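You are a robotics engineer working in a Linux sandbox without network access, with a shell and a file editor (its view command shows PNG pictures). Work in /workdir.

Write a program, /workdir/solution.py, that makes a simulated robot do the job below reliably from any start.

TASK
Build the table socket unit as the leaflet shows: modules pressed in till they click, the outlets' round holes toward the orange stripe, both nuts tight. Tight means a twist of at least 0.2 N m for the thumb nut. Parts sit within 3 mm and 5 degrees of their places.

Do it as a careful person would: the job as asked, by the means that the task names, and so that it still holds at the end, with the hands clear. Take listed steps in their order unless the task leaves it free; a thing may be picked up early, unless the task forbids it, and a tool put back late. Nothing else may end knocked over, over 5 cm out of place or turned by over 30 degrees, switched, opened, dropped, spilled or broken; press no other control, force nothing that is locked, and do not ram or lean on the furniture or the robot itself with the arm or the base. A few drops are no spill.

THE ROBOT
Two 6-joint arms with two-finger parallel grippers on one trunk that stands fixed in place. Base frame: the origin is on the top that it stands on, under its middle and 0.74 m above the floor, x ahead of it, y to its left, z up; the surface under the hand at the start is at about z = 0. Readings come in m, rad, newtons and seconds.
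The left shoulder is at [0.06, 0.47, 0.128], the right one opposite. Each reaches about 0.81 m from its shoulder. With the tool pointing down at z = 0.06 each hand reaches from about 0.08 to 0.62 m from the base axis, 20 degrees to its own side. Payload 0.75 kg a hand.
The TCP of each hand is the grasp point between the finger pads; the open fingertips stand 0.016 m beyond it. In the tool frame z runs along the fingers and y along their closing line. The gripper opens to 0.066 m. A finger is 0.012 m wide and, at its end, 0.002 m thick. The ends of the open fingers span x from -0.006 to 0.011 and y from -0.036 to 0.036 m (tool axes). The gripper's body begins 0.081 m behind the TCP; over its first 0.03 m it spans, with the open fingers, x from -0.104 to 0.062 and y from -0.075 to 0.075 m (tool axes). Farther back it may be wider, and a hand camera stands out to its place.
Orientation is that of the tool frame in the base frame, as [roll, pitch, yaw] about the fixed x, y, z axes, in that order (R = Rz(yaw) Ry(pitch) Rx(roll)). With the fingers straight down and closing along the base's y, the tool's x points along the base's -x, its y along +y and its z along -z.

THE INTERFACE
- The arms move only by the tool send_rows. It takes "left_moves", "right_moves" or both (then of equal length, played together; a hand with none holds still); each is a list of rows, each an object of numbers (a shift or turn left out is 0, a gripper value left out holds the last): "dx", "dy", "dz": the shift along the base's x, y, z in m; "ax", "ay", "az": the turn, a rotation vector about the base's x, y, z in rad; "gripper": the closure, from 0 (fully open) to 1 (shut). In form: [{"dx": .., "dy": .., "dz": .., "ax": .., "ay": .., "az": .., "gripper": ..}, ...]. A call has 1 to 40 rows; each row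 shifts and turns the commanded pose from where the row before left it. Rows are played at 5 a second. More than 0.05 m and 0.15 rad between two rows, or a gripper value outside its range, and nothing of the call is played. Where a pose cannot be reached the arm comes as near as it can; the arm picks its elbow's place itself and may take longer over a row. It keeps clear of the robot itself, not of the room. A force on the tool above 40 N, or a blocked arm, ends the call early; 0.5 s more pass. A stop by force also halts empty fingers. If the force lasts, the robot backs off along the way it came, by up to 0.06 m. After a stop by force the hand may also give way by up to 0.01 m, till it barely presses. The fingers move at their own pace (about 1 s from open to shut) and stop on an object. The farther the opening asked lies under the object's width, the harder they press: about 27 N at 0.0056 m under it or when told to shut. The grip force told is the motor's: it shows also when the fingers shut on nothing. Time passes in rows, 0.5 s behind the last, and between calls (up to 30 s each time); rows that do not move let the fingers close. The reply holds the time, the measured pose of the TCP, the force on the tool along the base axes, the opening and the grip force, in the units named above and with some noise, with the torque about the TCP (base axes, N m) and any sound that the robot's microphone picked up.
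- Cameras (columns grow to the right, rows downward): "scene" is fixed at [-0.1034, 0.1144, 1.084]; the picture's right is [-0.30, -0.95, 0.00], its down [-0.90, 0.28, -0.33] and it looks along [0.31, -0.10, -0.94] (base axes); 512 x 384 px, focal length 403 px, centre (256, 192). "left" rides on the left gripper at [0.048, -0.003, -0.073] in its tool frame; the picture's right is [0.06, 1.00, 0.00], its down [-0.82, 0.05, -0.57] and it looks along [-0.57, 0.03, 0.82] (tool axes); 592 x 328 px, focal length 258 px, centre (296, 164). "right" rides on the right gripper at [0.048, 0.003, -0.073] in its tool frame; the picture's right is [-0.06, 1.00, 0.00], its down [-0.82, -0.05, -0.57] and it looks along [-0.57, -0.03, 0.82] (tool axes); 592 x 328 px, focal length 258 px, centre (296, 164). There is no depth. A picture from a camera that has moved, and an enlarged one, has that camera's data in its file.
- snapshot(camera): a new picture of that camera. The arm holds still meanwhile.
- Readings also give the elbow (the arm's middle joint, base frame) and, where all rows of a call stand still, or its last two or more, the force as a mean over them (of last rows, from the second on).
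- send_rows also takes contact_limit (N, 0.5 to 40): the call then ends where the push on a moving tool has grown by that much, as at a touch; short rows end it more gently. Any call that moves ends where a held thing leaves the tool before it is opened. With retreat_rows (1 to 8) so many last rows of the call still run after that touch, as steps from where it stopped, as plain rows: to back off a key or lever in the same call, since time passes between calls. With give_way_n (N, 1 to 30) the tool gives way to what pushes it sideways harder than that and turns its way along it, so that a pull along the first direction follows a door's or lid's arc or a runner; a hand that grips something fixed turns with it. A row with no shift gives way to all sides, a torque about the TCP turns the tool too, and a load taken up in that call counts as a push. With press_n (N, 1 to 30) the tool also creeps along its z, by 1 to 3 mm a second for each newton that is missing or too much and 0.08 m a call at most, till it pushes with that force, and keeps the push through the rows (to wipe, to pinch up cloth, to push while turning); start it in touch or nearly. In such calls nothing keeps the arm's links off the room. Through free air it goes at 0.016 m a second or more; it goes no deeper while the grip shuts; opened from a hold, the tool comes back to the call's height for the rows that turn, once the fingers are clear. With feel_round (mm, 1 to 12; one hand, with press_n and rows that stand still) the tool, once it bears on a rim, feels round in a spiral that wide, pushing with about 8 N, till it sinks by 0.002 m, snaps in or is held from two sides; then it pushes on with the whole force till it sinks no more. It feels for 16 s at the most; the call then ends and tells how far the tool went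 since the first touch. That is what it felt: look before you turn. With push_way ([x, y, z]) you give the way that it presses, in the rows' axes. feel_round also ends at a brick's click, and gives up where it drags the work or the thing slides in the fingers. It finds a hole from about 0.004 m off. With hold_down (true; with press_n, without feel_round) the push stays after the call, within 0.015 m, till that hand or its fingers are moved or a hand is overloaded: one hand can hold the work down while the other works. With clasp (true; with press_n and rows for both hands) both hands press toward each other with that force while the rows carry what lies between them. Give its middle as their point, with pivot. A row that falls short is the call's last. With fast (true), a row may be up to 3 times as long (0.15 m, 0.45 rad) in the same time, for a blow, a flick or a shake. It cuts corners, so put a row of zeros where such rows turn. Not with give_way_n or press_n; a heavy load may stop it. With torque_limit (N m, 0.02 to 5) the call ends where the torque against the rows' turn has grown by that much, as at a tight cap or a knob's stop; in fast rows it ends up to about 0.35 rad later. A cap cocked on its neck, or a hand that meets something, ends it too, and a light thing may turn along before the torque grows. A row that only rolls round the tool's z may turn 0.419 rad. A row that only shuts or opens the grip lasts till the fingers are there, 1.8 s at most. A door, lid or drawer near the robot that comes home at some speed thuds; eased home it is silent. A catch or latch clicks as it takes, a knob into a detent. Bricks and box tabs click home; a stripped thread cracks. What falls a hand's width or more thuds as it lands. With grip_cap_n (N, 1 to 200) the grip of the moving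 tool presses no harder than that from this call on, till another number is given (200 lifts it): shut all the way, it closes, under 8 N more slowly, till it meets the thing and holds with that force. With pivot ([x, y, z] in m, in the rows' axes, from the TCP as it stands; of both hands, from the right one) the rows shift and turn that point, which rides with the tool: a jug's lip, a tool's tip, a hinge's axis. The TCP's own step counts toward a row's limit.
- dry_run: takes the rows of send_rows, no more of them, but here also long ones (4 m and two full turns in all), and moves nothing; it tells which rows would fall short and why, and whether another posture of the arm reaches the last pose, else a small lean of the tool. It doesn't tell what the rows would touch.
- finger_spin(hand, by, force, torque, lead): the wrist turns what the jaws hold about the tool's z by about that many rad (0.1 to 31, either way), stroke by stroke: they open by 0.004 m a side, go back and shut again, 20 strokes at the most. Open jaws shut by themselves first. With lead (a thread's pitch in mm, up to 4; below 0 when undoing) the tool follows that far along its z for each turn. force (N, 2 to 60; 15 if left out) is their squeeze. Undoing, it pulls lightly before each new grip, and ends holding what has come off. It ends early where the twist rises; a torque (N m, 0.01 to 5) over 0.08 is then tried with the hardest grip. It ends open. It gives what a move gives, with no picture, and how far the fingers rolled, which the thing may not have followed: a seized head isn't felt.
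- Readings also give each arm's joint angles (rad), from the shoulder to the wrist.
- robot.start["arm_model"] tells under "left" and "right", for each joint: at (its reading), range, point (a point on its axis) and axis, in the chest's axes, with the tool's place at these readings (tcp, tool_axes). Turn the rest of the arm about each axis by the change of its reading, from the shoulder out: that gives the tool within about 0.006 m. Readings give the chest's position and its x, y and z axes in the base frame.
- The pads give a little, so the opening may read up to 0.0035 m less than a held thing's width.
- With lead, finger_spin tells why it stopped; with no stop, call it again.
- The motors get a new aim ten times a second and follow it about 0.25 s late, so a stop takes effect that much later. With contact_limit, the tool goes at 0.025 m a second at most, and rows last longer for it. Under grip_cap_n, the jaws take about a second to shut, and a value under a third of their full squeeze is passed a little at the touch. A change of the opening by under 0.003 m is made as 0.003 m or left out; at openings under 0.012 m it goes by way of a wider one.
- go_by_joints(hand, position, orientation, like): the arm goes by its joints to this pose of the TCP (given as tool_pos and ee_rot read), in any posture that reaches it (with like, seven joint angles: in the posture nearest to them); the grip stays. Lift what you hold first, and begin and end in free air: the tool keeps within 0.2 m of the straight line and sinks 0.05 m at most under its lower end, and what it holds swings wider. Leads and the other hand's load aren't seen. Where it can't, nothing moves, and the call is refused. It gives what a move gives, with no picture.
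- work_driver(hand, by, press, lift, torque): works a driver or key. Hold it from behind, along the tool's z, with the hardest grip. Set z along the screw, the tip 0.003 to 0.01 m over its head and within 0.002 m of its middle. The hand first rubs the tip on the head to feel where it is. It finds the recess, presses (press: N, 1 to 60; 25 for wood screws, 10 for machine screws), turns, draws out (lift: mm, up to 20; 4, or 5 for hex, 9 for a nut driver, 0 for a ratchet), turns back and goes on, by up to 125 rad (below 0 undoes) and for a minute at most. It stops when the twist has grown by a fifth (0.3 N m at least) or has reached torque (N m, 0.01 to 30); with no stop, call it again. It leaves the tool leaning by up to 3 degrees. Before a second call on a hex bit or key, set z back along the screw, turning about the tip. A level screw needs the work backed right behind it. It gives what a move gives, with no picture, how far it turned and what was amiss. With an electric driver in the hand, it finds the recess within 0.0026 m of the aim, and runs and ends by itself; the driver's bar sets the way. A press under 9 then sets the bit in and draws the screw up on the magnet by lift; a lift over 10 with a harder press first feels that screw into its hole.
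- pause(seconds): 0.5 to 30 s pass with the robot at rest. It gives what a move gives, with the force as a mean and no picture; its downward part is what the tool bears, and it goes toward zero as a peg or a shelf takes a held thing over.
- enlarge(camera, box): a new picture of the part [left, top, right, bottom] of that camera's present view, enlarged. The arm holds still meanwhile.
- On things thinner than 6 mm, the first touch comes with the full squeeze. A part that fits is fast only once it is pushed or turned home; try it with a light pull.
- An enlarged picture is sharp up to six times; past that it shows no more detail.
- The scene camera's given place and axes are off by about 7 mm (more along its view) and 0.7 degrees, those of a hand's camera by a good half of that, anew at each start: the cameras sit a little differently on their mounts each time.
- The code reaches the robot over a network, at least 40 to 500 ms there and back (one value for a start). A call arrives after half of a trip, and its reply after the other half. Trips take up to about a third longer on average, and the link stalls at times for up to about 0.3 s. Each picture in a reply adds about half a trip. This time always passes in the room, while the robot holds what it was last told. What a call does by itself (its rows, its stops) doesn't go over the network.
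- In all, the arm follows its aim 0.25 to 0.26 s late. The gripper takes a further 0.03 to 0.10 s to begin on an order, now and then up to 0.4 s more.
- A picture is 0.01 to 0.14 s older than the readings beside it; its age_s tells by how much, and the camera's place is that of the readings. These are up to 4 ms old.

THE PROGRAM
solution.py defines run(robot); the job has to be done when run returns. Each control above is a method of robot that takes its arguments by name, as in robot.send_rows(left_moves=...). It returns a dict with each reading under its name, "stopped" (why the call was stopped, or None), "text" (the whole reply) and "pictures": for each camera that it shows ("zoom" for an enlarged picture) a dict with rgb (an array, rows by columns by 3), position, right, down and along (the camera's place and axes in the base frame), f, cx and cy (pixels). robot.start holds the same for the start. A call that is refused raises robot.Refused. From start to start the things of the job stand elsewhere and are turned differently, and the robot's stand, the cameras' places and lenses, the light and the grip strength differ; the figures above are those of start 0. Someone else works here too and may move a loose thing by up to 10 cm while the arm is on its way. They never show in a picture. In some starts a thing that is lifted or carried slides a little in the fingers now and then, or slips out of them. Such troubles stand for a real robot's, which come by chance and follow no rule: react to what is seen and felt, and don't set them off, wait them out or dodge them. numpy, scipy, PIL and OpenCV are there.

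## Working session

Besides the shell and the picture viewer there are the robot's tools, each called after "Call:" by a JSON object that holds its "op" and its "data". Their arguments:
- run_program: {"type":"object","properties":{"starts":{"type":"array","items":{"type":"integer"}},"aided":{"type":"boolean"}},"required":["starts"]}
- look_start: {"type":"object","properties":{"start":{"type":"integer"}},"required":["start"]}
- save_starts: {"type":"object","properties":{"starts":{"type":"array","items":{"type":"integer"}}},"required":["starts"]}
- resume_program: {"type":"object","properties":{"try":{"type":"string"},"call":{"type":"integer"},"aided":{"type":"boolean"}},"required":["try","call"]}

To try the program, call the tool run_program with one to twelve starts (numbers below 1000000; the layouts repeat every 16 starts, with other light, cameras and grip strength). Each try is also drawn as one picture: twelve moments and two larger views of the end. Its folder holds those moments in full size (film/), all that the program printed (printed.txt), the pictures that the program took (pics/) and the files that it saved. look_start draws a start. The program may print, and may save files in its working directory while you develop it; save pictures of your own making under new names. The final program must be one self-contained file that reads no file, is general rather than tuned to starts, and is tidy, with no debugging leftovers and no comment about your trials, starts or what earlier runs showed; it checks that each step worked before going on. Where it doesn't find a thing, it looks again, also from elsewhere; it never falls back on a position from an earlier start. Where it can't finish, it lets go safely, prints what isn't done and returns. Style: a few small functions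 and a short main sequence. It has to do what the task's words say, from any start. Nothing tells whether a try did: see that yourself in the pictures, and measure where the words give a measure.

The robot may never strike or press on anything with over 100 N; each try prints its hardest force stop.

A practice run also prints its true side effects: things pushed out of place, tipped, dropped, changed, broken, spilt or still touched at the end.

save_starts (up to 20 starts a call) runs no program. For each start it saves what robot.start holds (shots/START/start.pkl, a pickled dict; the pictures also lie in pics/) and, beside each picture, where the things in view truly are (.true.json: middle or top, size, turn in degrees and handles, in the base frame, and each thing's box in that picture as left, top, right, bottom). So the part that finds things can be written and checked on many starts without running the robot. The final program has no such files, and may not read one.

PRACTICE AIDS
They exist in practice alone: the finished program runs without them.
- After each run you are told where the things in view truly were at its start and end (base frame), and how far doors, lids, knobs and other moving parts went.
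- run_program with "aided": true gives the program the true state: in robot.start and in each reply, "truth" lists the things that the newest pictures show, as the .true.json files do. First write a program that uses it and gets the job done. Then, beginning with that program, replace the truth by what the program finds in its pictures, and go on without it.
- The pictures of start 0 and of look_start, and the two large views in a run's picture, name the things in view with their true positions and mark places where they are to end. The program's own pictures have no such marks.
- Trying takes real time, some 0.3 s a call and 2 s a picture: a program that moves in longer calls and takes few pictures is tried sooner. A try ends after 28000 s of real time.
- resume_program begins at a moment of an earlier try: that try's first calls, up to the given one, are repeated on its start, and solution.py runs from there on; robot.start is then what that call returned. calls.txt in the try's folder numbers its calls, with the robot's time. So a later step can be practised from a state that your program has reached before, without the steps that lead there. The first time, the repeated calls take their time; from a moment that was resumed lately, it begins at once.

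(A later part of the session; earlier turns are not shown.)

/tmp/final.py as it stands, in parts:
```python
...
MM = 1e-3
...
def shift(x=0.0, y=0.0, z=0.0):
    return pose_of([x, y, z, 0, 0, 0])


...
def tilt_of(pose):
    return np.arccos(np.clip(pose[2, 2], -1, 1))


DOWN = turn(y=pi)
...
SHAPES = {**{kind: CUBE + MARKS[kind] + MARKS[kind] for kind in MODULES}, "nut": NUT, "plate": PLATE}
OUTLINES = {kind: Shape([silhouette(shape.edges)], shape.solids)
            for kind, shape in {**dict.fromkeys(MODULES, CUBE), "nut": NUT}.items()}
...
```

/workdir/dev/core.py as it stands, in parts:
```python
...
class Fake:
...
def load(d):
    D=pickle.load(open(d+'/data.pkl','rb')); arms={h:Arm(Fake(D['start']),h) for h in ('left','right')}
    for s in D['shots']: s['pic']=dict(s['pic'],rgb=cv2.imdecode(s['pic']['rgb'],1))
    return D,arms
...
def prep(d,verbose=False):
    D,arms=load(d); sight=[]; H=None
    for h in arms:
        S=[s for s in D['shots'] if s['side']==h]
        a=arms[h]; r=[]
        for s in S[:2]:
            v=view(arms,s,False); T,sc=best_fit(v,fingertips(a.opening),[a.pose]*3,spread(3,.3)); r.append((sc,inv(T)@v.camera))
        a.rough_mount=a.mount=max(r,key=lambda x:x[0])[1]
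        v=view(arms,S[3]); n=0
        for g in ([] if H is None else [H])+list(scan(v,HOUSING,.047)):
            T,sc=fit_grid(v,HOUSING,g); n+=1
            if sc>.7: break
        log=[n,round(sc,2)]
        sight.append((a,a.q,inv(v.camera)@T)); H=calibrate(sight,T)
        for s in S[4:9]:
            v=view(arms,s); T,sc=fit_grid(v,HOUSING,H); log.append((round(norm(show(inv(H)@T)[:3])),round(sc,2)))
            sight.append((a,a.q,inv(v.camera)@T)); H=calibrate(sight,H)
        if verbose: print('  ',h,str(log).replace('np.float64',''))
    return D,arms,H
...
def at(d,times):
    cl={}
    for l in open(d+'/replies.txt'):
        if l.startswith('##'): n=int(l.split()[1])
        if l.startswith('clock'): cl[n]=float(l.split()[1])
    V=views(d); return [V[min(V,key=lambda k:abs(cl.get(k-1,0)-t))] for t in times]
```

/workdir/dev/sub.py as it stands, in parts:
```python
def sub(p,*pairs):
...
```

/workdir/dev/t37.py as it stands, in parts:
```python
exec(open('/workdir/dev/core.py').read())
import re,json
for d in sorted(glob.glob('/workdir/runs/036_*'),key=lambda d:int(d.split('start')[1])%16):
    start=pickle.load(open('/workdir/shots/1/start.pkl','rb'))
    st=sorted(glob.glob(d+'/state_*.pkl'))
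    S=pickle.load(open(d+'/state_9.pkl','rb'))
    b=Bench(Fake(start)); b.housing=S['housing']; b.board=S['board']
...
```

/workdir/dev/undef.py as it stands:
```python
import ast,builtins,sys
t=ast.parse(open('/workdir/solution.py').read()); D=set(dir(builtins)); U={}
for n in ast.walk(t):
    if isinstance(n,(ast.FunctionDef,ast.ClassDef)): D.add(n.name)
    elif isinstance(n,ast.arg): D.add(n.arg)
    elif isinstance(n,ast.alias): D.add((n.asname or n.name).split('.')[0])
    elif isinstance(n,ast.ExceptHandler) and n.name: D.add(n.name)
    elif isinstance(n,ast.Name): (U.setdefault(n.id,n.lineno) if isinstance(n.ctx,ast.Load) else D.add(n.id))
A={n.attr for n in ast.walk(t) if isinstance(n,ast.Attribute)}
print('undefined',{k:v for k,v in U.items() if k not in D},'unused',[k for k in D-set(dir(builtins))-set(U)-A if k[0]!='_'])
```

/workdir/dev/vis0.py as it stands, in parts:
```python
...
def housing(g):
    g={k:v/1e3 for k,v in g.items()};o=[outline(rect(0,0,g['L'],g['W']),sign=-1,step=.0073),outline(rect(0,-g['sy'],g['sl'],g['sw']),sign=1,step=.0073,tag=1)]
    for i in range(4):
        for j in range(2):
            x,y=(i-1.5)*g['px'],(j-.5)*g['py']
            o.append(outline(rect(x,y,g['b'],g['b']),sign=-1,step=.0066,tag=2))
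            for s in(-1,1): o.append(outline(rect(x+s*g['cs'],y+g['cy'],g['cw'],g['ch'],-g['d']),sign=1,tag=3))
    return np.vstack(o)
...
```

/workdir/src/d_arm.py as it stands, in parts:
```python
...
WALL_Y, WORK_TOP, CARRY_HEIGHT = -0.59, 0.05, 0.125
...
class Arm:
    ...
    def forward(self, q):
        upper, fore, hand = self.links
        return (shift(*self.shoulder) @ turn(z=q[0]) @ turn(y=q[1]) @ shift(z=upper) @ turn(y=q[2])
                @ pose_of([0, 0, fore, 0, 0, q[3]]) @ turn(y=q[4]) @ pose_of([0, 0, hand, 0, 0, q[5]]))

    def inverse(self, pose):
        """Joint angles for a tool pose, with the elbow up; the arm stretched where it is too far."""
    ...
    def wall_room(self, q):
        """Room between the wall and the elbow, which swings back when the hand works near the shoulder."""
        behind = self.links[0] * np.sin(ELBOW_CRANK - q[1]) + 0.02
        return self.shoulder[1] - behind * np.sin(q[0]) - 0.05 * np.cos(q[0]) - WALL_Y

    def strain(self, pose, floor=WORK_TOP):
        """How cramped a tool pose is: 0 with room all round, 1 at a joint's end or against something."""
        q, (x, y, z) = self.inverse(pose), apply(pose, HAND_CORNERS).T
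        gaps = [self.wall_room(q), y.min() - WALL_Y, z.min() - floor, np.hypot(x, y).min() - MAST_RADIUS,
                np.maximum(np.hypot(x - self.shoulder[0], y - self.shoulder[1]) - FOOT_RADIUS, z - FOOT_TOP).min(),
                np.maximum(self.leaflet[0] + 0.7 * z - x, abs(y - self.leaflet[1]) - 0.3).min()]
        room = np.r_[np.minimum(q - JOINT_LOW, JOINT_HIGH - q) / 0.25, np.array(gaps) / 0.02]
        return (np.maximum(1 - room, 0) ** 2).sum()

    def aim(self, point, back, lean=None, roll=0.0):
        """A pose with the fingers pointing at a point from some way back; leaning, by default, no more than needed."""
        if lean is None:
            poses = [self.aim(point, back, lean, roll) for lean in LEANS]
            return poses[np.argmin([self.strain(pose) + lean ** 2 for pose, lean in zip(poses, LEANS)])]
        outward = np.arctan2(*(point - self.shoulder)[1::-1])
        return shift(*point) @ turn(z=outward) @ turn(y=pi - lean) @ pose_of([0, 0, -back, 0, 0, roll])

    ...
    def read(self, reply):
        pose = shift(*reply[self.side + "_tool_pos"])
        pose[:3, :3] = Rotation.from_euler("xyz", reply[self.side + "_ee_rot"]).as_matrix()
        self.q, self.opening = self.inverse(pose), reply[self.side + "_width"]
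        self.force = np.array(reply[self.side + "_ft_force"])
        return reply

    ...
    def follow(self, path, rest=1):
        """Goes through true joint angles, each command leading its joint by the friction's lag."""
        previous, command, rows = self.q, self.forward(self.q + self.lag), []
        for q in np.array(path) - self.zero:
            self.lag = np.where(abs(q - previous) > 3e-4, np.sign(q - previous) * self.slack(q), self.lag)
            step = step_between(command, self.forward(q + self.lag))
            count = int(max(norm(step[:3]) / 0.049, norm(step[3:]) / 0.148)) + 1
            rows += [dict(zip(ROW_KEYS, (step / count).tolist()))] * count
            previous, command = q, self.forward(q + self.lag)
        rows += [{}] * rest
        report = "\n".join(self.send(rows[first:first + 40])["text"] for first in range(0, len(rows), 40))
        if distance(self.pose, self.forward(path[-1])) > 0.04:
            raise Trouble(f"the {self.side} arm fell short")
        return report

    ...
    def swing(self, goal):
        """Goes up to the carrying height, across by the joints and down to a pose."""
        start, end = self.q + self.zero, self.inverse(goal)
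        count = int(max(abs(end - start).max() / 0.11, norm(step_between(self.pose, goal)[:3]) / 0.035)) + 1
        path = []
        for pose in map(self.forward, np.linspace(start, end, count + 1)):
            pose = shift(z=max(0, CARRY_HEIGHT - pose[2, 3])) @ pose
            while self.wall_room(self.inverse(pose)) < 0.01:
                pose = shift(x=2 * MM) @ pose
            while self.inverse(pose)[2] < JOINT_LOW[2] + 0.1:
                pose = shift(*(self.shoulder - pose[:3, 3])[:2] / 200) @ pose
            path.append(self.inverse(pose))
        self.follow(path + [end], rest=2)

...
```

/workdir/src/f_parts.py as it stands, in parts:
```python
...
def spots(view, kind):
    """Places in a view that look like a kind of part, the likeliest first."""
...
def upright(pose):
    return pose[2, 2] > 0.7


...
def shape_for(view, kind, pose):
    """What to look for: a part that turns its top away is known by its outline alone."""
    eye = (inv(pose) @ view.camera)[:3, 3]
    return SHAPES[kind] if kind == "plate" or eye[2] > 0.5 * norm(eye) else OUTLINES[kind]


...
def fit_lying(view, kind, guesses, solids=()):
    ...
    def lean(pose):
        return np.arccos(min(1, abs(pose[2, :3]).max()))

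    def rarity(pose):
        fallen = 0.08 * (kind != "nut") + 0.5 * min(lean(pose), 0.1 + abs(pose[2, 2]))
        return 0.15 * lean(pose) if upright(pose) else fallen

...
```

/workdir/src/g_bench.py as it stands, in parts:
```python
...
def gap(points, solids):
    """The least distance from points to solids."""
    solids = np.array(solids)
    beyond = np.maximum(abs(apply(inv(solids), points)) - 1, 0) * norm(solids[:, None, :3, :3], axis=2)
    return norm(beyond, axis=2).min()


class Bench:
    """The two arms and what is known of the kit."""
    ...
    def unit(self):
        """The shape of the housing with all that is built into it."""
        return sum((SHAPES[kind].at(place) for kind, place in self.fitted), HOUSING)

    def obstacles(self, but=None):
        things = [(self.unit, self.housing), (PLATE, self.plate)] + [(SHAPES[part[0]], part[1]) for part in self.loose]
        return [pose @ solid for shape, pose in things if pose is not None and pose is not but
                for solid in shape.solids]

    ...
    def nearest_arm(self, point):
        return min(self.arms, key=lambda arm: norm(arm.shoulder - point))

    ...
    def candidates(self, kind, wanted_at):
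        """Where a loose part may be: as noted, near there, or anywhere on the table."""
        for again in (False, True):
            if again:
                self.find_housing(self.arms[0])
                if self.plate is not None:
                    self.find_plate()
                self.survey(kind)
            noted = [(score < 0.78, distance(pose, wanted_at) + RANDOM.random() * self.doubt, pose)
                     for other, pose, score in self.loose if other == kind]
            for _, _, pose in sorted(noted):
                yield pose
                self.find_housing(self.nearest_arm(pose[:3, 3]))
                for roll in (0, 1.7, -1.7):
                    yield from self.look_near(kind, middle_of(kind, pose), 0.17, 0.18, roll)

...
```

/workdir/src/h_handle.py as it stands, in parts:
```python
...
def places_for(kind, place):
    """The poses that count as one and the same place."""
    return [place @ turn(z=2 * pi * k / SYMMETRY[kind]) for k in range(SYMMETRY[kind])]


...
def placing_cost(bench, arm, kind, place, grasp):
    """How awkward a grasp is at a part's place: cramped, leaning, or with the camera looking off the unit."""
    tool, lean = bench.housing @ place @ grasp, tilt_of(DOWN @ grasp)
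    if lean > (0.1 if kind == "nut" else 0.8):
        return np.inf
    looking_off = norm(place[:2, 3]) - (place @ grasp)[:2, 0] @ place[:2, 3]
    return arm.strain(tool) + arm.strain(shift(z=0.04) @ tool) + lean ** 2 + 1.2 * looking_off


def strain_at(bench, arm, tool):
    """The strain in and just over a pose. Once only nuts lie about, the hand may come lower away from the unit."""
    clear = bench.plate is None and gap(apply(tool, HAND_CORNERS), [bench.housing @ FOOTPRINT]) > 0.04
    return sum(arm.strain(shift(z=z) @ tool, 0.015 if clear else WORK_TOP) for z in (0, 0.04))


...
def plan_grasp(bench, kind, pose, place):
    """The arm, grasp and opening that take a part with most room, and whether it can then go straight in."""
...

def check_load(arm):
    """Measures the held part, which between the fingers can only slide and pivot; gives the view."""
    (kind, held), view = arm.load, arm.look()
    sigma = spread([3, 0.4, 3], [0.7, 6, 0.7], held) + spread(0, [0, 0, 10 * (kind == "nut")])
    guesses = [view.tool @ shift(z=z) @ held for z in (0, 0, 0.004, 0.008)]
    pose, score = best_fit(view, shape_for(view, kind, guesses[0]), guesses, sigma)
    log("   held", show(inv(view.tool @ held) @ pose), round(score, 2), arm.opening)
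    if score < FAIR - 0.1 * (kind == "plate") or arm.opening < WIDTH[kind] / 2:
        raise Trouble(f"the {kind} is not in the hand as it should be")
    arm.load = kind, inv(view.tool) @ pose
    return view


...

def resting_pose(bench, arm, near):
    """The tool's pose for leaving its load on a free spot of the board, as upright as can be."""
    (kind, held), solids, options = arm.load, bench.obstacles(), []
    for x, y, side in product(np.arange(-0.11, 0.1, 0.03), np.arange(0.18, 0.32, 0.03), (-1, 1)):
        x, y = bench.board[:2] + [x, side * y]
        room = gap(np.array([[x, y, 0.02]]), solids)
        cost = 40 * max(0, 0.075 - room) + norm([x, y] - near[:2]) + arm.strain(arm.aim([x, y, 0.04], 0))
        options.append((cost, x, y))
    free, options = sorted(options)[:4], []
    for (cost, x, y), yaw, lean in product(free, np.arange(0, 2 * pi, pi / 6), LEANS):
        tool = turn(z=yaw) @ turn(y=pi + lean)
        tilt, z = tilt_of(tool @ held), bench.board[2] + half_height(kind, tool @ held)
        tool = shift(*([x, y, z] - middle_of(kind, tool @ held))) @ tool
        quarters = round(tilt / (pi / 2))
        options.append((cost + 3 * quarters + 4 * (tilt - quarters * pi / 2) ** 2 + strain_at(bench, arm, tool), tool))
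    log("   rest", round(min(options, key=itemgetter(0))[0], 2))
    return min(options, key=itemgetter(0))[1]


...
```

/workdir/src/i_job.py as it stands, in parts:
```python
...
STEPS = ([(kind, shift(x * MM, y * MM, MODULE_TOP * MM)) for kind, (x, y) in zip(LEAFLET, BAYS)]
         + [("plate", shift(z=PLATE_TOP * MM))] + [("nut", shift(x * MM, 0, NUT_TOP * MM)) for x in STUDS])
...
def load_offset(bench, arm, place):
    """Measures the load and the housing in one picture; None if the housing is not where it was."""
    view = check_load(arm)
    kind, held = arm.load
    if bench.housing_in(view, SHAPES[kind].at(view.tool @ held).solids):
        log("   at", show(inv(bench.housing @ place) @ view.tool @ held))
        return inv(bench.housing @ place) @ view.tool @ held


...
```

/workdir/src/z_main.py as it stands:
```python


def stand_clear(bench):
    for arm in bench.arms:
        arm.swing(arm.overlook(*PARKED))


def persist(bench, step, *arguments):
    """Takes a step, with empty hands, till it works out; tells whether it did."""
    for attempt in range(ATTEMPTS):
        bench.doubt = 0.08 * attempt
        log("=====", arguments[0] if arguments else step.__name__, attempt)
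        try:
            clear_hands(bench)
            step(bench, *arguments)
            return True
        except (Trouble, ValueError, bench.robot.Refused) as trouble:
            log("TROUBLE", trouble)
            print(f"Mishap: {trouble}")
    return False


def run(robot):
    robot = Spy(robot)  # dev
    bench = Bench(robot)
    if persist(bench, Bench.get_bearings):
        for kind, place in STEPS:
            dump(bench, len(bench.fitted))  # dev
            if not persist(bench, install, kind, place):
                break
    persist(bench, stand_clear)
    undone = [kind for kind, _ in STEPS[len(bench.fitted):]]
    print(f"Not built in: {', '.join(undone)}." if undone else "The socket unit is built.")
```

```bash
cd /workdir && cat > /tmp/ed.py <<'F'
exec(open('dev/sub.py').read())
sub('f_parts.py',
 ('''    return SHAPES[kind] if kind == "plate" or eye[2] > 0.5 * norm(eye) else OUTLINES[kind]''',
  '''    top_shows = kind == "plate" or eye[2] > (0.3 if upright(pose) else 0.5) * norm(eye)
    return SHAPES[kind] if top_shows else OUTLINES[kind]'''),
 ('''        return 0.15 * lean(pose) if upright(pose) else fallen''',
  '''        return (0.4 if kind == "nut" else 0.15) * lean(pose) if upright(pose) else fallen'''))
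sub('d_arm.py',
 ('''    def strain(self, pose, floor=WORK_TOP):''',
  '''    def off_wall(self, q, room):
        """Joint angles with the tool moved ahead, if need be, till the elbow has this much room."""
        while self.wall_room(q) < room:
            q = self.inverse(shift(x=2 * MM) @ self.forward(q))
        return q

    def strain(self, pose, floor=WORK_TOP):'''),
 ('''        return (np.maximum(1 - room, 0) ** 2).sum()''',
  '''        return (np.maximum(1 - room, 0) ** 2).sum() + 3 * (self.wall_room(q) < 0)'''),
 ('''        for q in np.array(path) - self.zero:
''','''        for q in (self.off_wall(q, 0) - self.zero for q in path):
'''),
 ('''            while self.wall_room(self.inverse(pose)) < 0.01:
                pose = shift(x=2 * MM) @ pose
''',''),
 ('''            path.append(self.inverse(pose))
''','''            path.append(self.off_wall(self.inverse(pose), 0.01))
'''))
sub('g_bench.py',
 ('''            noted = [(score < 0.78, distance''','''            noted = [(score < 0.78 and kind != "nut", distance'''))
sub('h_handle.py',
 ('''    return arm.strain(tool) + arm.strain(shift(z=0.04) @ tool) + lean ** 2 + 1.2 * looking_off''',
  '''    wound_up = max(0, abs(arm.inverse(tool)[5]) - 1.6) * (kind == "nut")          # leaves the wrist no room to spin
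    return arm.strain(tool) + arm.strain(shift(z=0.04) @ tool) + lean ** 2 + 1.2 * looking_off + wound_up'''),
 ('''def check_load(arm):''','''def check_load(arm, solids=()):'''),
 ('''shape_for(view, kind, guesses[0]), guesses, sigma)''','''shape_for(view, kind, guesses[0]), guesses, sigma, solids)'''),
 (('''def resting_pose(''','''    for (cost, x, y), yaw, lean in'''),'''def free_spots(bench, arm, near):
    """Spots on the board for the load, the best first. The arm that is to spin a nut on has to reach it upright."""
    (kind, held), solids, taker, spots = arm.load, bench.obstacles(), bench.nearest_arm(near), []
    for x, y in bench.board[:2] + list(product(np.arange(-0.11, 0.1, 0.03), np.arange(-0.3, 0.31, 0.03))):
        room = gap(np.array([[x, y, 0.02]]), solids)
        cost = 40 * max(0, 0.075 - room) + norm([x, y] - near[:2]) + arm.strain(arm.aim([x, y, 0.04], 0))
        if kind == "nut" and upright(arm.pose @ held):
            cost += strain_at(bench, taker, taker.aim([x, y, 0.03], 0, lean=0))
        spots.append((cost, x, y))
    return sorted(spots)


def resting_pose(bench, arm, near):
    """The tool's pose for leaving its load on the board, as upright as can be."""
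    (kind, held), free, options = arm.load, free_spots(bench, arm, near)[:4], []
'''))
sub('i_job.py',('''    view = check_load(arm)
''','''    view = check_load(arm, bench.unit.at(bench.housing).solids)
'''))
F
python /tmp/ed.py; sed -n '/^def free_spots/,/^def set_down/p' src/h_handle.py; sed -n '/def swing/,/def push/p' src/d_arm.py
cat > dev/t38.py <<'F'
exec(open('/workdir/dev/core.py').read())
for d in sorted(glob.glob('/workdir/runs/036_*'),key=lambda d:int(d.split('start')[1])%16):
    start=pickle.load(open('/workdir/shots/1/start.pkl','rb'))
    S=pickle.load(open(d+'/state_9.pkl','rb'))
    b=Bench(Fake(start))
    for k in ('housing','plate','fitted','board'): setattr(b,k,S[k])
    for a in b.arms: a.zero,a.mount,a.leaflet=S['arms'][a.side][:3]
    for kind,place in STEPS[-2:]:
        goal=(b.housing@place)[:3,3]; side=-b.nearest_arm(goal).outward
        pose=shift(.45,b.board[1]+side*.28,.027); out=[]
        for k in range(4):
            arm,g,m,direct=plan_grasp(b,kind,pose,place)
            out.append((arm.side,round(np.degrees(tilt_of(DOWN@g))),round(min(placing_cost(b,arm,kind,s,g) for s in places_for(kind,place)),2)))
            if direct: break
            arm.load=kind,inv(g); arm.q=arm.inverse(pose@g)-arm.zero
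            t=resting_pose(b,arm,goal); p=t@inv(g); out.append((np.round(p[:2,3],2).tolist(),round(np.degrees(tilt_of(p))),round(strain_at(b,arm,t),2),round(gap(np.array([[*p[:2,3],.02]]),b.obstacles()),3))); pose=shift(*p[:2,3],.027); arm.load=None
        print(int(d.split('start')[1])%16,str(out).replace('np.float64',''))
F
python dev/t38.py
```

```text
def free_spots(bench, arm, near):
    """Spots on the board for the load, the best first. The arm that is to spin a nut on has to reach it upright."""
    (kind, held), solids, taker, spots = arm.load, bench.obstacles(), bench.nearest_arm(near), []
    for x, y in bench.board[:2] + list(product(np.arange(-0.11, 0.1, 0.03), np.arange(-0.3, 0.31, 0.03))):
        room = gap(np.array([[x, y, 0.02]]), solids)
        cost = 40 * max(0, 0.075 - room) + norm([x, y] - near[:2]) + arm.strain(arm.aim([x, y, 0.04], 0))
        if kind == "nut" and upright(arm.pose @ held):
            cost += strain_at(bench, taker, taker.aim([x, y, 0.03], 0, lean=0))
        spots.append((cost, x, y))
    return sorted(spots)


def resting_pose(bench, arm, near):
    """The tool's pose for leaving its load on the board, as upright as can be."""
    (kind, held), free, options = arm.load, free_spots(bench, arm, near)[:4], []
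    for (cost, x, y), yaw, lean in product(free, np.arange(0, 2 * pi, pi / 6), LEANS):
        tool = turn(z=yaw) @ turn(y=pi + lean)
        tilt, z = tilt_of(tool @ held), bench.board[2] + half_height(kind, tool @ held)
        tool = shift(*([x, y, z] - middle_of(kind, tool @ held))) @ tool
        quarters = round(tilt / (pi / 2))
        options.append((cost + 3 * quarters + 4 * (tilt - quarters * pi / 2) ** 2 + strain_at(bench, arm, tool), tool))
    log("   rest", round(min(options, key=itemgetter(0))[0], 2))
    return min(options, key=itemgetter(0))[1]


def set_down(bench, arm, near):
    def swing(self, goal):
        """Goes up to the carrying height, across by the joints and down to a pose."""
        start, end = self.q + self.zero, self.inverse(goal)
        count = int(max(abs(end - start).max() / 0.11, norm(step_between(self.pose, goal)[:3]) / 0.035)) + 1
        path = []
        for pose in map(self.forward, np.linspace(start, end, count + 1)):
            pose = shift(z=max(0, CARRY_HEIGHT - pose[2, 3])) @ pose
            while self.inverse(pose)[2] < JOINT_LOW[2] + 0.1:
                pose = shift(*(self.shoulder - pose[:3, 3])[:2] / 200) @ pose
            path.append(self.off_wall(self.inverse(pose), 0.01))
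        self.follow(path + [end], rest=2)

    def push(self, goal, force):
0 [('right', 8, inf), ([0.37, 0.03], 0, (0.0), (0.086)), ('left', 0, (0.0))]
0 [('left', 8, inf), ([0.37, -0.03], 0, (0.0), (0.086)), ('right', 0, (0.0))]
1 [('right', 0, (11.37)), ([0.41, 0.02], 8, (0.18), (0.085)), ('left', 0, (0.0))]
1 [('left', 0, (11.12)), ([0.41, -0.04], 15, (0.0), (0.085)), ('right', 0, (0.0))]
3 [('right', 0, (11.31)), ([0.35, 0.05], 8, (0.04), (0.1)), ('left', 0, (0.0))]
3 [('left', 0, (11.13)), ([0.35, -0.01], 0, (0.0), (0.093)), ('right', 0, (0.0))]
5 [('right', 0, (11.3)), ([0.41, 0.02], 15, (0.0), (0.084)), ('left', 0, (0.0))]
5 [('left', 0, (11.1)), ([0.41, -0.04], 15, (0.0), (0.085)), ('right', 0, (0.0))]
6 [('right', 0, (0.15))]
6 [('left', 0, (11.48)), ([0.34, -0.03], 8, (0.0), (0.089)), ('right', 0, (0.0))]
7 [('right', 0, (11.23)), ([0.33, 0.05], 8, (0.0), (0.075)), ('left', 0, (0.0))]
7 [('left', 0, (11.03)), ([0.36, -0.01], 0, (0.0), (0.091)), ('right', 0, (0.0))]
9 [('right', 0, (0.15))]
9 [('left', 0, (11.59)), ([0.41, -0.02], 8, (0.13), (0.084)), ('right', 0, (0.0))]
11 [('right', 0, (11.04)), ([0.41, 0.03], 15, (0.0), (0.083)), ('left', 0, (0.0))]
11 [('left', 0, (11.3)), ([0.41, -0.03], 15, (0.0), (0.084)), ('right', 0, (0.0))]
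12 [('right', 0, (0.21))]
12 [('left', 0, (11.6)), ([0.41, -0.04], 15, (0.0), (0.087)), ('right', 0, (0.0))]
13 [('right', 0, (11.68)), ([0.35, 0.05], 8, (0.03), (0.082)), ('left', 0, (0.0))]
13 [('left', 0, (0.15))]
14 [('left', 0, (11.06)), ([0.41, -0.04], 15, (0.0), (0.089)), ('right', 0, (0.0))]
14 [('right', 0, (11.24)), ([0.38, 0.02], 8, (0.0), (0.076)), ('left', 0, (0.0))]
15 [('right', 0, (11.26)), ([0.34, -0.0], 0, (0.0), (0.076)), ('left', 0, (0.0))]
15 [('left', 0, (0.28))]
```

```bash
cd /workdir && cat dev/build.sh && cp src/z_main.py dev/e_relay.py && cat >> dev/e_relay.py <<'F'
_find=Bench.find; _first=[True]
def _far_find(self,kind,w):
    if kind=='nut' and _first[0]:
        _first[0]=False; w=self.housing@STEPS[-1][1]@shift(x=.2)
    return _find(self,kind,w)
Bench.find=_far_find
F
bash dev/build.sh dev/e_relay.py && python dev/undef.py; python -c "import ast;ast.parse(open('solution.py').read())"
```

```text
#!/bin/bash
# usage: build.sh [experiment file]
cd /workdir; cat src/[a-y]_*.py ${1:-src/z_main.py} > solution.py; python -m py_compile solution.py
undefined {} unused ['restore', 'run', 'now']
```

Call:
{"op": "run_program", "data": {"starts": [98,100,104,106,102,103,109,105,81,94,95,83], "aided": true}}

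```text
start 98: the program ran to its end; ended at 1560 s after 513 calls; force stops 0; side effects: none; picture: runs/037_start98/film.png
truly, at the start (base frame, m): socket housing middle [0.26, 0.02, 0.038], turned -89.0 degrees; face plate middle [0.421, 0.024, 0.03], turned -89.0 degrees; fuse module middle [0.202, -0.345, 0.027], turned 174.0 degrees; outlet module middle [0.233, 0.23, 0.027], turned -5.0 degrees; outlet module middle [0.365, -0.161, 0.027], turned 153.0 degrees; outlet module middle [0.469, 0.297, 0.027], turned 126.0 degrees; charger module middle [0.177, -0.193, 0.023], turned 97.0 degrees; video module middle [0.206, 0.345, 0.027], turned -124.0 degrees; network module middle [0.351, 0.236, 0.027], turned 110.0 degrees; audio module middle [0.342, -0.344, 0.027], turned 102.0 degrees; thumb nut middle [0.4, 0.38, 0.018], turned 42.0 degrees; thumb nut middle [0.457, -0.275, 0.018], turned -3.0 degrees; socket kit board middle [0.338, 0.022, 0.009], turned -89.0 degrees; socket unit leaflet middle [0.623, 0.0, 0.133], turned -90.0 degrees
truly, at the end (base frame, m): socket housing middle [0.257, 0.015, 0.038], turned -89.0 degrees; face plate middle [0.256, 0.015, 0.062], turned 91.0 degrees; fuse module middle [0.229, 0.093, 0.041], turned 91.0 degrees; outlet module middle [0.23, 0.041, 0.041], turned -89.0 degrees; outlet module middle [0.231, -0.011, 0.041], turned -89.0 degrees; outlet module middle [0.233, -0.063, 0.041], turned -89.0 degrees; charger module middle [0.281, 0.094, 0.041], turned -89.0 degrees; video module middle [0.282, 0.042, 0.041], turned -89.0 degrees; network module middle [0.283, -0.01, 0.041], turned -89.0 degrees; audio module middle [0.285, -0.062, 0.041], turned -179.0 degrees; thumb nut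 middle [0.26, -0.107, 0.066], turned 18.0 degrees; thumb nut middle [0.254, 0.137, 0.066], turned 15.0 degrees
Mishap: stopped in row 5 (left hand): the held thing left the tool; the commanded pose is now the measured one
The socket unit is built.

start 100: the program ran to its end; ended at 1480 s after 521 calls; force stops 0; side effects: none; picture: runs/037_start100/film.png
truly, at the start (base frame, m): socket housing middle [0.22, 0.022, 0.038], turned -77.0 degrees; face plate middle [0.423, 0.022, 0.03], turned -90.0 degrees; fuse module middle [0.181, -0.257, 0.025], turned 31.0 degrees; outlet module middle [0.237, 0.406, 0.024], turned -81.0 degrees; outlet module middle [0.45, -0.162, 0.027], turned -20.0 degrees; outlet module middle [0.333, 0.385, 0.027], turned 0.0 degrees; charger module middle [0.194, -0.331, 0.027], turned -130.0 degrees; video module middle [0.196, 0.329, 0.027], turned 22.0 degrees; network module middle [0.408, 0.22, 0.027], turned -171.0 degrees; audio module middle [0.271, -0.365, 0.023], turned -96.0 degrees; thumb nut middle [0.445, 0.333, 0.018], turned 89.0 degrees; thumb nut middle [0.428, -0.329, 0.018], turned 150.0 degrees; socket kit board middle [0.34, 0.022, 0.009], turned -90.0 degrees; socket unit leaflet middle [0.607, -0.032, 0.133], turned -91.0 degrees
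truly, at the end (base frame, m): socket housing middle [0.22, 0.021, 0.038], turned -77.0 degrees; face plate middle [0.22, 0.021, 0.062], turned 103.0 degrees; fuse module middle [0.178, 0.091, 0.041], turned -167.0 degrees; outlet module middle [0.212, -0.061, 0.041], turned -77.0 degrees; outlet module middle [0.189, 0.041, 0.041], turned -77.0 degrees; outlet module middle [0.201, -0.01, 0.041], turned -77.0 degrees; charger module middle [0.229, 0.103, 0.041], turned 103.0 degrees; video module middle [0.24, 0.052, 0.041], turned -78.0 degrees; network module middle [0.251, 0.001, 0.041], turned 102.0 degrees; audio module middle [0.263, -0.05, 0.041], turned 13.0 degrees; thumb nut middle [0.247, -0.098, 0.066], turned 151.0 degrees; thumb nut middle [0.194, 0.14, 0.066], turned -89.0 degrees
Mishap: the outlet is no longer where it was
The socket unit is built.

start 104: the program ran to its end; ended at 1660 s after 510 calls; force stops 0; side effects: none; picture: runs/037_start104/film.png
truly, at the start (base frame, m): socket housing middle [0.262, 0.022, 0.038], turned -90.0 degrees; face plate middle [0.423, 0.022, 0.03], turned -90.0 degrees; fuse module middle [0.191, -0.176, 0.027], turned -95.0 degrees; outlet module middle [0.176, 0.239, 0.024], turned 16.0 degrees; outlet module middle [0.319, -0.174, 0.027], turned 23.0 degrees; outlet module middle [0.284, 0.405, 0.024], turned 114.0 degrees; charger module middle [0.472, -0.206, 0.027], turned -111.0 degrees; video module middle [0.178, 0.363, 0.024], turned -10.0 degrees; network module middle [0.325, 0.232, 0.027], turned -104.0 degrees; audio module middle [0.197, -0.363, 0.024], turned 66.0 degrees; thumb nut middle [0.411, 0.291, 0.018], turned -90.0 degrees; thumb nut middle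 [0.415, -0.307, 0.018], turned 109.0 degrees; socket kit board middle [0.34, 0.022, 0.009], turned -90.0 degrees; socket unit leaflet middle [0.615, 0.022, 0.133], turned -90.0 degrees
truly, at the end (base frame, m): socket housing middle [0.257, 0.022, 0.038], turned -88.0 degrees; face plate middle [0.256, 0.022, 0.062], turned 92.0 degrees; fuse module middle [0.228, 0.099, 0.041], turned -178.0 degrees; outlet module middle [0.23, 0.047, 0.041], turned -88.0 degrees; outlet module middle [0.231, -0.005, 0.041], turned -88.0 degrees; outlet module middle [0.233, -0.057, 0.041], turned -88.0 degrees; charger module middle [0.28, 0.101, 0.041], turned -89.0 degrees; video module middle [0.282, 0.049, 0.041], turned 92.0 degrees; network module middle [0.283, -0.003, 0.041], turned 92.0 degrees; audio module middle [0.285, -0.055, 0.041], turned -178.0 degrees; thumb nut middle [0.261, -0.1, 0.066], turned 169.0 degrees; thumb nut middle [0.252, 0.144, 0.066], turned 76.0 degrees
Mishap: the network is no longer where it was
The socket unit is built.

start 106: the program ran to its end; ended at 1445 s after 506 calls; force stops 0; side effects: none; picture: runs/037_start106/film.png
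truly, at the start (base frame, m): socket housing middle [0.252, 0.005, 0.038], turned -92.0 degrees; face plate middle [0.413, 0.001, 0.03], turned -92.0 degrees; fuse module middle [0.286, -0.342, 0.027], turned 72.0 degrees; outlet module middle [0.336, -0.181, 0.027], turned 68.0 degrees; outlet module middle [0.224, 0.383, 0.026], turned -64.0 degrees; charger module middle [0.212, -0.204, 0.027], turned -116.0 degrees; video module middle [0.177, 0.279, 0.025], turned -55.0 degrees; network module middle [0.466, 0.188, 0.027], turned -10.0 degrees; audio module middle [0.442, -0.221, 0.027], turned -114.0 degrees; thumb nut middle [0.31, 0.363, 0.018], turned 100.0 degrees; thumb nut middle [0.387, -0.349, 0.018], turned 97.0 degrees; socket kit board middle [0.33, 0.003, 0.009], turned -92.0 degrees; socket unit leaflet middle [0.615, 0.022, 0.133], turned -90.0 degrees
truly, at the end (base frame, m): socket housing middle [0.251, -0.001, 0.038], turned -91.0 degrees; face plate middle [0.251, -0.001, 0.062], turned 89.0 degrees; fuse module middle [0.227, 0.077, 0.041], turned -92.0 degrees; outlet module middle [0.226, 0.025, 0.041], turned -91.0 degrees; outlet module middle [0.225, -0.027, 0.041], turned -91.0 degrees; outlet module middle [0.224, -0.079, 0.041], turned -91.0 degrees; charger module middle [0.279, 0.076, 0.041], turned 88.0 degrees; video module middle [0.278, 0.024, 0.041], turned -91.0 degrees; network module middle [0.277, -0.028, 0.041], turned 89.0 degrees; audio module middle [0.276, -0.08, 0.041], turned 89.0 degrees; thumb nut middle [0.249, -0.123, 0.066], turned -18.0 degrees; thumb nut middle [0.254, 0.121, 0.066], turned -45.0 degrees
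The socket unit is built.

start 102: the program ran to its end; ended at 1488 s after 521 calls; force stops 0; side effects: none; picture: runs/037_start102/film.png
truly, at the start (base frame, m): socket housing middle [0.196, -0.057, 0.036], turned -97.0 degrees; face plate middle [0.425, -0.091, 0.03], turned -90.0 degrees; fuse module middle [0.273, -0.376, 0.027], turned -162.0 degrees; outlet module middle [0.323, 0.22, 0.027], turned 10.0 degrees; outlet module middle [0.35, -0.275, 0.027], turned -131.0 degrees; outlet module middle [0.416, 0.207, 0.027], turned 162.0 degrees; charger module middle [0.35, -0.416, 0.027], turned 169.0 degrees; video module middle [0.199, 0.227, 0.027], turned 161.0 degrees; network module middle [0.328, 0.119, 0.027], turned -104.0 degrees; audio module middle [0.273, -0.457, 0.027], turned 75.0 degrees; thumb nut middle [0.394, 0.266, 0.018], turned -93.0 degrees; thumb nut middle [0.254, -0.278, 0.018], turned 178.0 degrees
truly, at the end (base frame, m): socket housing middle [0.184, -0.065, 0.035], turned -95.0 degrees; face plate middle [0.181, -0.065, 0.059], turned -95.0 degrees; fuse module middle [0.165, 0.015, 0.036], turned -95.0 degrees; outlet module middle [0.16, -0.037, 0.036], turned -95.0 degrees; outlet module middle [0.156, -0.088, 0.035], turned -95.0 degrees; outlet module middle [0.151, -0.14, 0.035], turned -95.0 degrees; charger module middle [0.216, 0.011, 0.042], turned -95.0 degrees; video module middle [0.212, -0.041, 0.041], turned -95.0 degrees; network module middle [0.207, -0.093, 0.041], turned 85.0 degrees; audio module middle [0.203, -0.145, 0.04], turned 85.0 degrees; thumb nut middle [0.17, -0.186, 0.062], turned -19.0 degrees; thumb nut middle [0.192, 0.057, 0.064], turned -140.0 degrees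; socket kit board middle [0.342, -0.091, 0.009], turned -90.0 degrees
The socket unit is built.

start 103: the program ran to its end; ended at 1724 s after 550 calls; force stops 0; side effects: none; picture: runs/037_start103/film.png
truly, at the start (base frame, m): socket housing middle [0.191, 0.018, 0.036], turned -77.0 degrees; face plate middle [0.423, 0.022, 0.03], turned -90.0 degrees; fuse module middle [0.204, -0.342, 0.027], turned 48.0 degrees; outlet module middle [0.21, 0.302, 0.027], turned 159.0 degrees; outlet module middle [0.392, -0.192, 0.027], turned 92.0 degrees; outlet module middle [0.298, 0.345, 0.027], turned -10.0 degrees; charger module middle [0.298, -0.268, 0.027], turned -30.0 degrees; video module middle [0.375, 0.406, 0.024], turned -142.0 degrees; network module middle [0.365, 0.228, 0.027], turned 12.0 degrees; audio module middle [0.469, -0.237, 0.027], turned 88.0 degrees; thumb nut middle [0.468, 0.242, 0.018], turned 180.0 degrees; thumb nut middle [0.202, -0.228, 0.018], turned -144.0 degrees; socket kit board middle [0.34, 0.022, 0.009], turned -90.0 degrees; socket unit leaflet middle [0.611, 0.065, 0.133], turned -89.0 degrees
truly, at the end (base frame, m): socket housing middle [0.187, 0.017, 0.036], turned -79.0 degrees; face plate middle [0.184, 0.016, 0.06], turned 101.0 degrees; fuse module middle [0.146, 0.088, 0.035], turned -79.0 degrees; outlet module middle [0.157, 0.037, 0.036], turned -79.0 degrees; outlet module middle [0.167, -0.014, 0.037], turned -79.0 degrees; outlet module middle [0.177, -0.065, 0.038], turned -79.0 degrees; charger module middle [0.197, 0.098, 0.04], turned -79.0 degrees; video module middle [0.207, 0.047, 0.041], turned 101.0 degrees; network module middle [0.217, -0.004, 0.042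], turned -79.0 degrees; audio module middle [0.227, -0.055, 0.043], turned 11.0 degrees; thumb nut middle [0.208, -0.103, 0.066], turned -91.0 degrees; thumb nut middle [0.161, 0.136, 0.062], turned 178.0 degrees
The socket unit is built.

start 109: the program ran to its end; ended at 1435 s after 505 calls; force stops 0; side effects: none; picture: runs/037_start109/film.png
truly, at the start (base frame, m): socket housing middle [0.19, 0.097, 0.036], turned -77.0 degrees; face plate middle [0.423, 0.022, 0.03], turned -90.0 degrees; fuse module middle [0.239, -0.329, 0.027], turned 163.0 degrees; outlet module middle [0.418, 0.34, 0.027], turned 3.0 degrees; outlet module middle [0.335, -0.18, 0.027], turned -132.0 degrees; outlet module middle [0.32, 0.404, 0.024], turned 119.0 degrees; charger module middle [0.178, -0.203, 0.025], turned -134.0 degrees; video module middle [0.217, 0.289, 0.027], turned -2.0 degrees; network module middle [0.325, 0.232, 0.027], turned -104.0 degrees; audio module middle [0.481, -0.251, 0.027], turned -117.0 degrees; thumb nut middle [0.248, 0.384, 0.018], turned 75.0 degrees; thumb nut middle [0.414, -0.26, 0.018], turned 68.0 degrees; socket kit board middle [0.34, 0.022, 0.009], turned -90.0 degrees; socket unit leaflet middle [0.617, 0.031, 0.133], turned -90.0 degrees
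truly, at the end (base frame, m): socket housing middle [0.187, 0.094, 0.036], turned -79.0 degrees; face plate middle [0.183, 0.094, 0.06], turned 101.0 degrees; fuse module middle [0.146, 0.166, 0.035], turned 100.0 degrees; outlet module middle [0.175, 0.013, 0.038], turned -79.0 degrees; outlet module middle [0.166, 0.064, 0.037], turned -80.0 degrees; outlet module middle [0.156, 0.115, 0.036], turned -80.0 degrees; charger module middle [0.197, 0.176, 0.04], turned 100.0 degrees; video module middle [0.207, 0.125, 0.041], turned -79.0 degrees; network module middle [0.216, 0.074, 0.042], turned 101.0 degrees; audio module middle [0.226, 0.023, 0.043], turned -169.0 degrees; thumb nut middle [0.161, 0.214, 0.062], turned 94.0 degrees; thumb nut middle [0.206, -0.026, 0.066], turned 60.0 degrees
The socket unit is built.

start 105: the program ran to its end; ended at 1396 s after 522 calls; force stops 0; side effects: none; picture: runs/037_start105/film.png
truly, at the start (base frame, m): socket housing middle [0.262, -0.078, 0.038], turned -90.0 degrees; face plate middle [0.423, -0.078, 0.03], turned -90.0 degrees; fuse module middle [0.181, -0.373, 0.025], turned 128.0 degrees; outlet module middle [0.233, 0.181, 0.027], turned 131.0 degrees; outlet module middle [0.325, -0.288, 0.027], turned -98.0 degrees; outlet module middle [0.268, 0.269, 0.027], turned -133.0 degrees; charger module middle [0.317, -0.408, 0.027], turned -50.0 degrees; video module middle [0.173, 0.275, 0.023], turned 1.0 degrees; network module middle [0.354, 0.125, 0.027], turned -25.0 degrees; audio module middle [0.391, -0.443, 0.027], turned 20.0 degrees; thumb nut middle [0.294, 0.1, 0.018], turned 3.0 degrees; thumb nut middle [0.5, -0.332, 0.014], turned -170.0 degrees; socket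 kit board middle [0.34, -0.078, 0.009], turned -90.0 degrees
truly, at the end (base frame, m): socket housing middle [0.26, -0.076, 0.038], turned -90.0 degrees; face plate middle [0.26, -0.076, 0.062], turned -90.0 degrees; fuse module middle [0.233, 0.002, 0.041], turned -90.0 degrees; outlet module middle [0.234, -0.102, 0.041], turned -90.0 degrees; outlet module middle [0.234, -0.05, 0.041], turned -90.0 degrees; outlet module middle [0.234, -0.154, 0.041], turned -90.0 degrees; charger module middle [0.285, 0.003, 0.041], turned -90.0 degrees; video module middle [0.286, -0.049, 0.041], turned 90.0 degrees; network module middle [0.286, -0.101, 0.041], turned 91.0 degrees; audio module middle [0.286, -0.153, 0.041], turned 90.0 degrees; thumb nut middle [0.259, 0.046, 0.066], turned 0.0 degrees; thumb nut middle [0.26, -0.198, 0.066], turned -11.0 degrees; socket kit board middle [0.34, -0.079, 0.009], turned -90.0 degrees
Mishap: the outlet is no longer where it was
Mishap: the nut is no longer where it was
The socket unit is built.

start 81: the program ran to its end; ended at 1443 s after 523 calls; force stops 0; side effects: none; picture: runs/037_start81/film.png
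truly, at the start (base frame, m): socket housing middle [0.262, 0.022, 0.038], turned -90.0 degrees; face plate middle [0.423, 0.022, 0.03], turned -90.0 degrees; fuse module middle [0.22, -0.251, 0.027], turned -9.0 degrees; outlet module middle [0.252, 0.215, 0.027], turned 115.0 degrees; outlet module middle [0.325, -0.188, 0.027], turned -98.0 degrees; outlet module middle [0.432, 0.32, 0.027], turned 67.0 degrees; charger module middle [0.449, -0.305, 0.027], turned 69.0 degrees; video module middle [0.278, 0.401, 0.025], turned -75.0 degrees; network module middle [0.325, 0.232, 0.027], turned -104.0 degrees; audio module middle [0.332, -0.298, 0.027], turned 113.0 degrees; thumb nut middle [0.345, 0.367, 0.018], turned 105.0 degrees; thumb nut middle [0.468, -0.201, 0.018], turned 53.0 degrees; socket kit board middle [0.34, 0.022, 0.009], turned -90.0 degrees; socket unit leaflet middle [0.616, 0.045, 0.133], turned -89.0 degrees
truly, at the end (base frame, m): socket housing middle [0.257, 0.015, 0.038], turned -92.0 degrees; face plate middle [0.258, 0.016, 0.062], turned 88.0 degrees; fuse module middle [0.233, 0.094, 0.041], turned 88.0 degrees; outlet module middle [0.232, 0.042, 0.041], turned -91.0 degrees; outlet module middle [0.231, -0.01, 0.041], turned -91.0 degrees; outlet module middle [0.229, -0.062, 0.041], turned -92.0 degrees; charger module middle [0.285, 0.093, 0.041], turned 88.0 degrees; video module middle [0.284, 0.041, 0.041], turned 88.0 degrees; network module middle [0.283, -0.011, 0.041], turned 89.0 degrees; audio module middle [0.281, -0.063, 0.041], turned 178.0 degrees; thumb nut middle [0.254, -0.107, 0.066], turned 107.0 degrees; thumb nut middle [0.261, 0.137, 0.066], turned -16.0 degrees
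Mishap: the charger is no longer where it was
The socket unit is built.

start 94: the program ran to its end; ended at 1469 s after 509 calls; force stops 0; side effects: none; picture: runs/037_start94/film.png
truly, at the start (base frame, m): socket housing middle [0.229, 0.037, 0.038], turned 105.0 degrees; face plate middle [0.42, 0.021, 0.03], turned -90.0 degrees; fuse module middle [0.209, -0.321, 0.027], turned 111.0 degrees; outlet module middle [0.237, 0.232, 0.027], turned -6.0 degrees; outlet module middle [0.321, -0.188, 0.027], turned -98.0 degrees; outlet module middle [0.438, 0.276, 0.027], turned -45.0 degrees; charger module middle [0.287, -0.274, 0.027], turned 106.0 degrees; video module middle [0.441, 0.362, 0.027], turned 113.0 degrees; network module middle [0.344, 0.231, 0.027], turned 174.0 degrees; audio module middle [0.477, -0.284, 0.027], turned -54.0 degrees; thumb nut middle [0.223, 0.4, 0.014], turned 175.0 degrees; thumb nut middle [0.385, -0.341, 0.018], turned 106.0 degrees; socket kit board middle [0.337, 0.022, 0.009], turned -90.0 degrees; socket unit leaflet middle [0.615, 0.022, 0.133], turned -90.0 degrees
truly, at the end (base frame, m): socket housing middle [0.227, 0.037, 0.038], turned 104.0 degrees; face plate middle [0.227, 0.038, 0.062], turned 104.0 degrees; fuse module middle [0.271, -0.032, 0.041], turned -166.0 degrees; outlet module middle [0.258, 0.018, 0.041], turned 104.0 degrees; outlet module middle [0.246, 0.069, 0.041], turned 104.0 degrees; outlet module middle [0.233, 0.119, 0.041], turned 104.0 degrees; charger module middle [0.22, -0.045, 0.041], turned -76.0 degrees; video module middle [0.208, 0.006, 0.041], turned -76.0 degrees; network module middle [0.195, 0.056, 0.041], turned 104.0 degrees; audio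 module middle [0.183, 0.107, 0.041], turned -76.0 degrees; thumb nut middle [0.256, -0.081, 0.066], turned -176.0 degrees; thumb nut middle [0.198, 0.155, 0.066], turned -146.0 degrees
The socket unit is built.

start 95: the program ran to its end; ended at 1543 s after 555 calls; force stops 0; side effects: none; picture: runs/037_start95/film.png
truly, at the start (base frame, m): socket housing middle [0.197, 0.04, 0.036], turned -130.0 degrees; face plate middle [0.417, 0.032, 0.03], turned -90.0 degrees; fuse module middle [0.199, -0.313, 0.027], turned 160.0 degrees; outlet module middle [0.369, 0.329, 0.027], turned 1.0 degrees; outlet module middle [0.421, -0.176, 0.027], turned 79.0 degrees; outlet module middle [0.202, 0.338, 0.027], turned -91.0 degrees; charger module middle [0.198, -0.185, 0.027], turned 26.0 degrees; video module middle [0.318, 0.41, 0.025], turned -174.0 degrees; network module middle [0.407, 0.218, 0.027], turned 180.0 degrees; audio module middle [0.394, -0.329, 0.027], turned -177.0 degrees; thumb nut middle [0.446, 0.338, 0.018], turned 24.0 degrees; thumb nut middle [0.447, -0.268, 0.018], turned -72.0 degrees; socket kit board middle [0.334, 0.031, 0.009], turned -90.0 degrees; socket unit leaflet middle [0.606, -0.019, 0.133], turned -91.0 degrees
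truly, at the end (base frame, m): socket housing middle [0.188, 0.043, 0.036], turned -129.0 degrees; face plate middle [0.187, 0.043, 0.06], turned 51.0 degrees; fuse module middle [0.217, 0.12, 0.041], turned 51.0 degrees; outlet module middle [0.119, -0.001, 0.036], turned -129.0 degrees; outlet module middle [0.151, 0.039, 0.037], turned -129.0 degrees; outlet module middle [0.184, 0.079, 0.039], turned -129.0 degrees; charger module middle [0.257, 0.087, 0.043], turned 51.0 degrees; video module middle [0.225, 0.047, 0.041], turned 51.0 degrees; network module middle [0.192, 0.006, 0.039], turned 51.0 degrees; audio module middle [0.159, -0.034, 0.038], turned -129.0 degrees; thumb nut middle [0.11, -0.052, 0.06], turned 118.0 degrees; thumb nut middle [0.264, 0.137, 0.068], turned 67.0 degrees
Mishap: stopped in row 3 (right hand): the held thing left the tool; the commanded pose is now the measured one
Mishap: the fuse is not in the hand as it should be
Mishap: stopped in row 1 (right hand): the held thing left the tool; the commanded pose is now the measured one
Mishap: stopped in row 3 (left hand): the held thing left the tool; the commanded pose is now the measured one
The socket unit is built.

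start 83: the program ran to its end; ended at 1546 s after 528 calls; force stops 0; side effects: none; picture: runs/037_start83/film.png
truly, at the start (base frame, m): socket housing middle [0.191, 0.014, 0.036], turned -83.0 degrees; face plate middle [0.423, 0.022, 0.03], turned -90.0 degrees; fuse module middle [0.309, -0.338, 0.027], turned -14.0 degrees; outlet module middle [0.438, 0.316, 0.027], turned 74.0 degrees; outlet module middle [0.41, -0.173, 0.027], turned 178.0 degrees; outlet module middle [0.32, 0.383, 0.027], turned 136.0 degrees; charger module middle [0.174, -0.24, 0.023], turned -94.0 degrees; video module middle [0.249, 0.302, 0.027], turned -90.0 degrees; network module middle [0.31, 0.224, 0.027], turned -77.0 degrees; audio module middle [0.319, -0.25, 0.027], turned 131.0 degrees; thumb nut middle [0.499, 0.286, 0.014], turned 26.0 degrees; thumb nut middle [0.442, -0.23, 0.018], turned 2.0 degrees; socket kit board middle [0.34, 0.022, 0.009], turned -90.0 degrees; socket unit leaflet middle [0.615, 0.029, 0.133], turned -89.0 degrees
truly, at the end (base frame, m): socket housing middle [0.174, -0.003, 0.034], turned -89.0 degrees; face plate middle [0.171, -0.003, 0.058], turned 91.0 degrees; fuse module middle [0.146, 0.075, 0.035], turned -89.0 degrees; outlet module middle [0.149, -0.081, 0.035], turned -89.0 degrees; outlet module middle [0.147, 0.023, 0.035], turned -89.0 degrees; outlet module middle [0.148, -0.029, 0.035], turned -89.0 degrees; charger module middle [0.198, 0.076, 0.04], turned 91.0 degrees; video module middle [0.199, 0.024, 0.04], turned 91.0 degrees; network module middle [0.2, -0.028, 0.04], turned 91.0 degrees; audio module middle [0.201, -0.08, 0.04], turned -179.0 degrees; thumb nut middle [0.174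, -0.125, 0.062], turned -161.0 degrees; thumb nut middle [0.169, 0.119, 0.062], turned -105.0 degrees
The socket unit is built.
```

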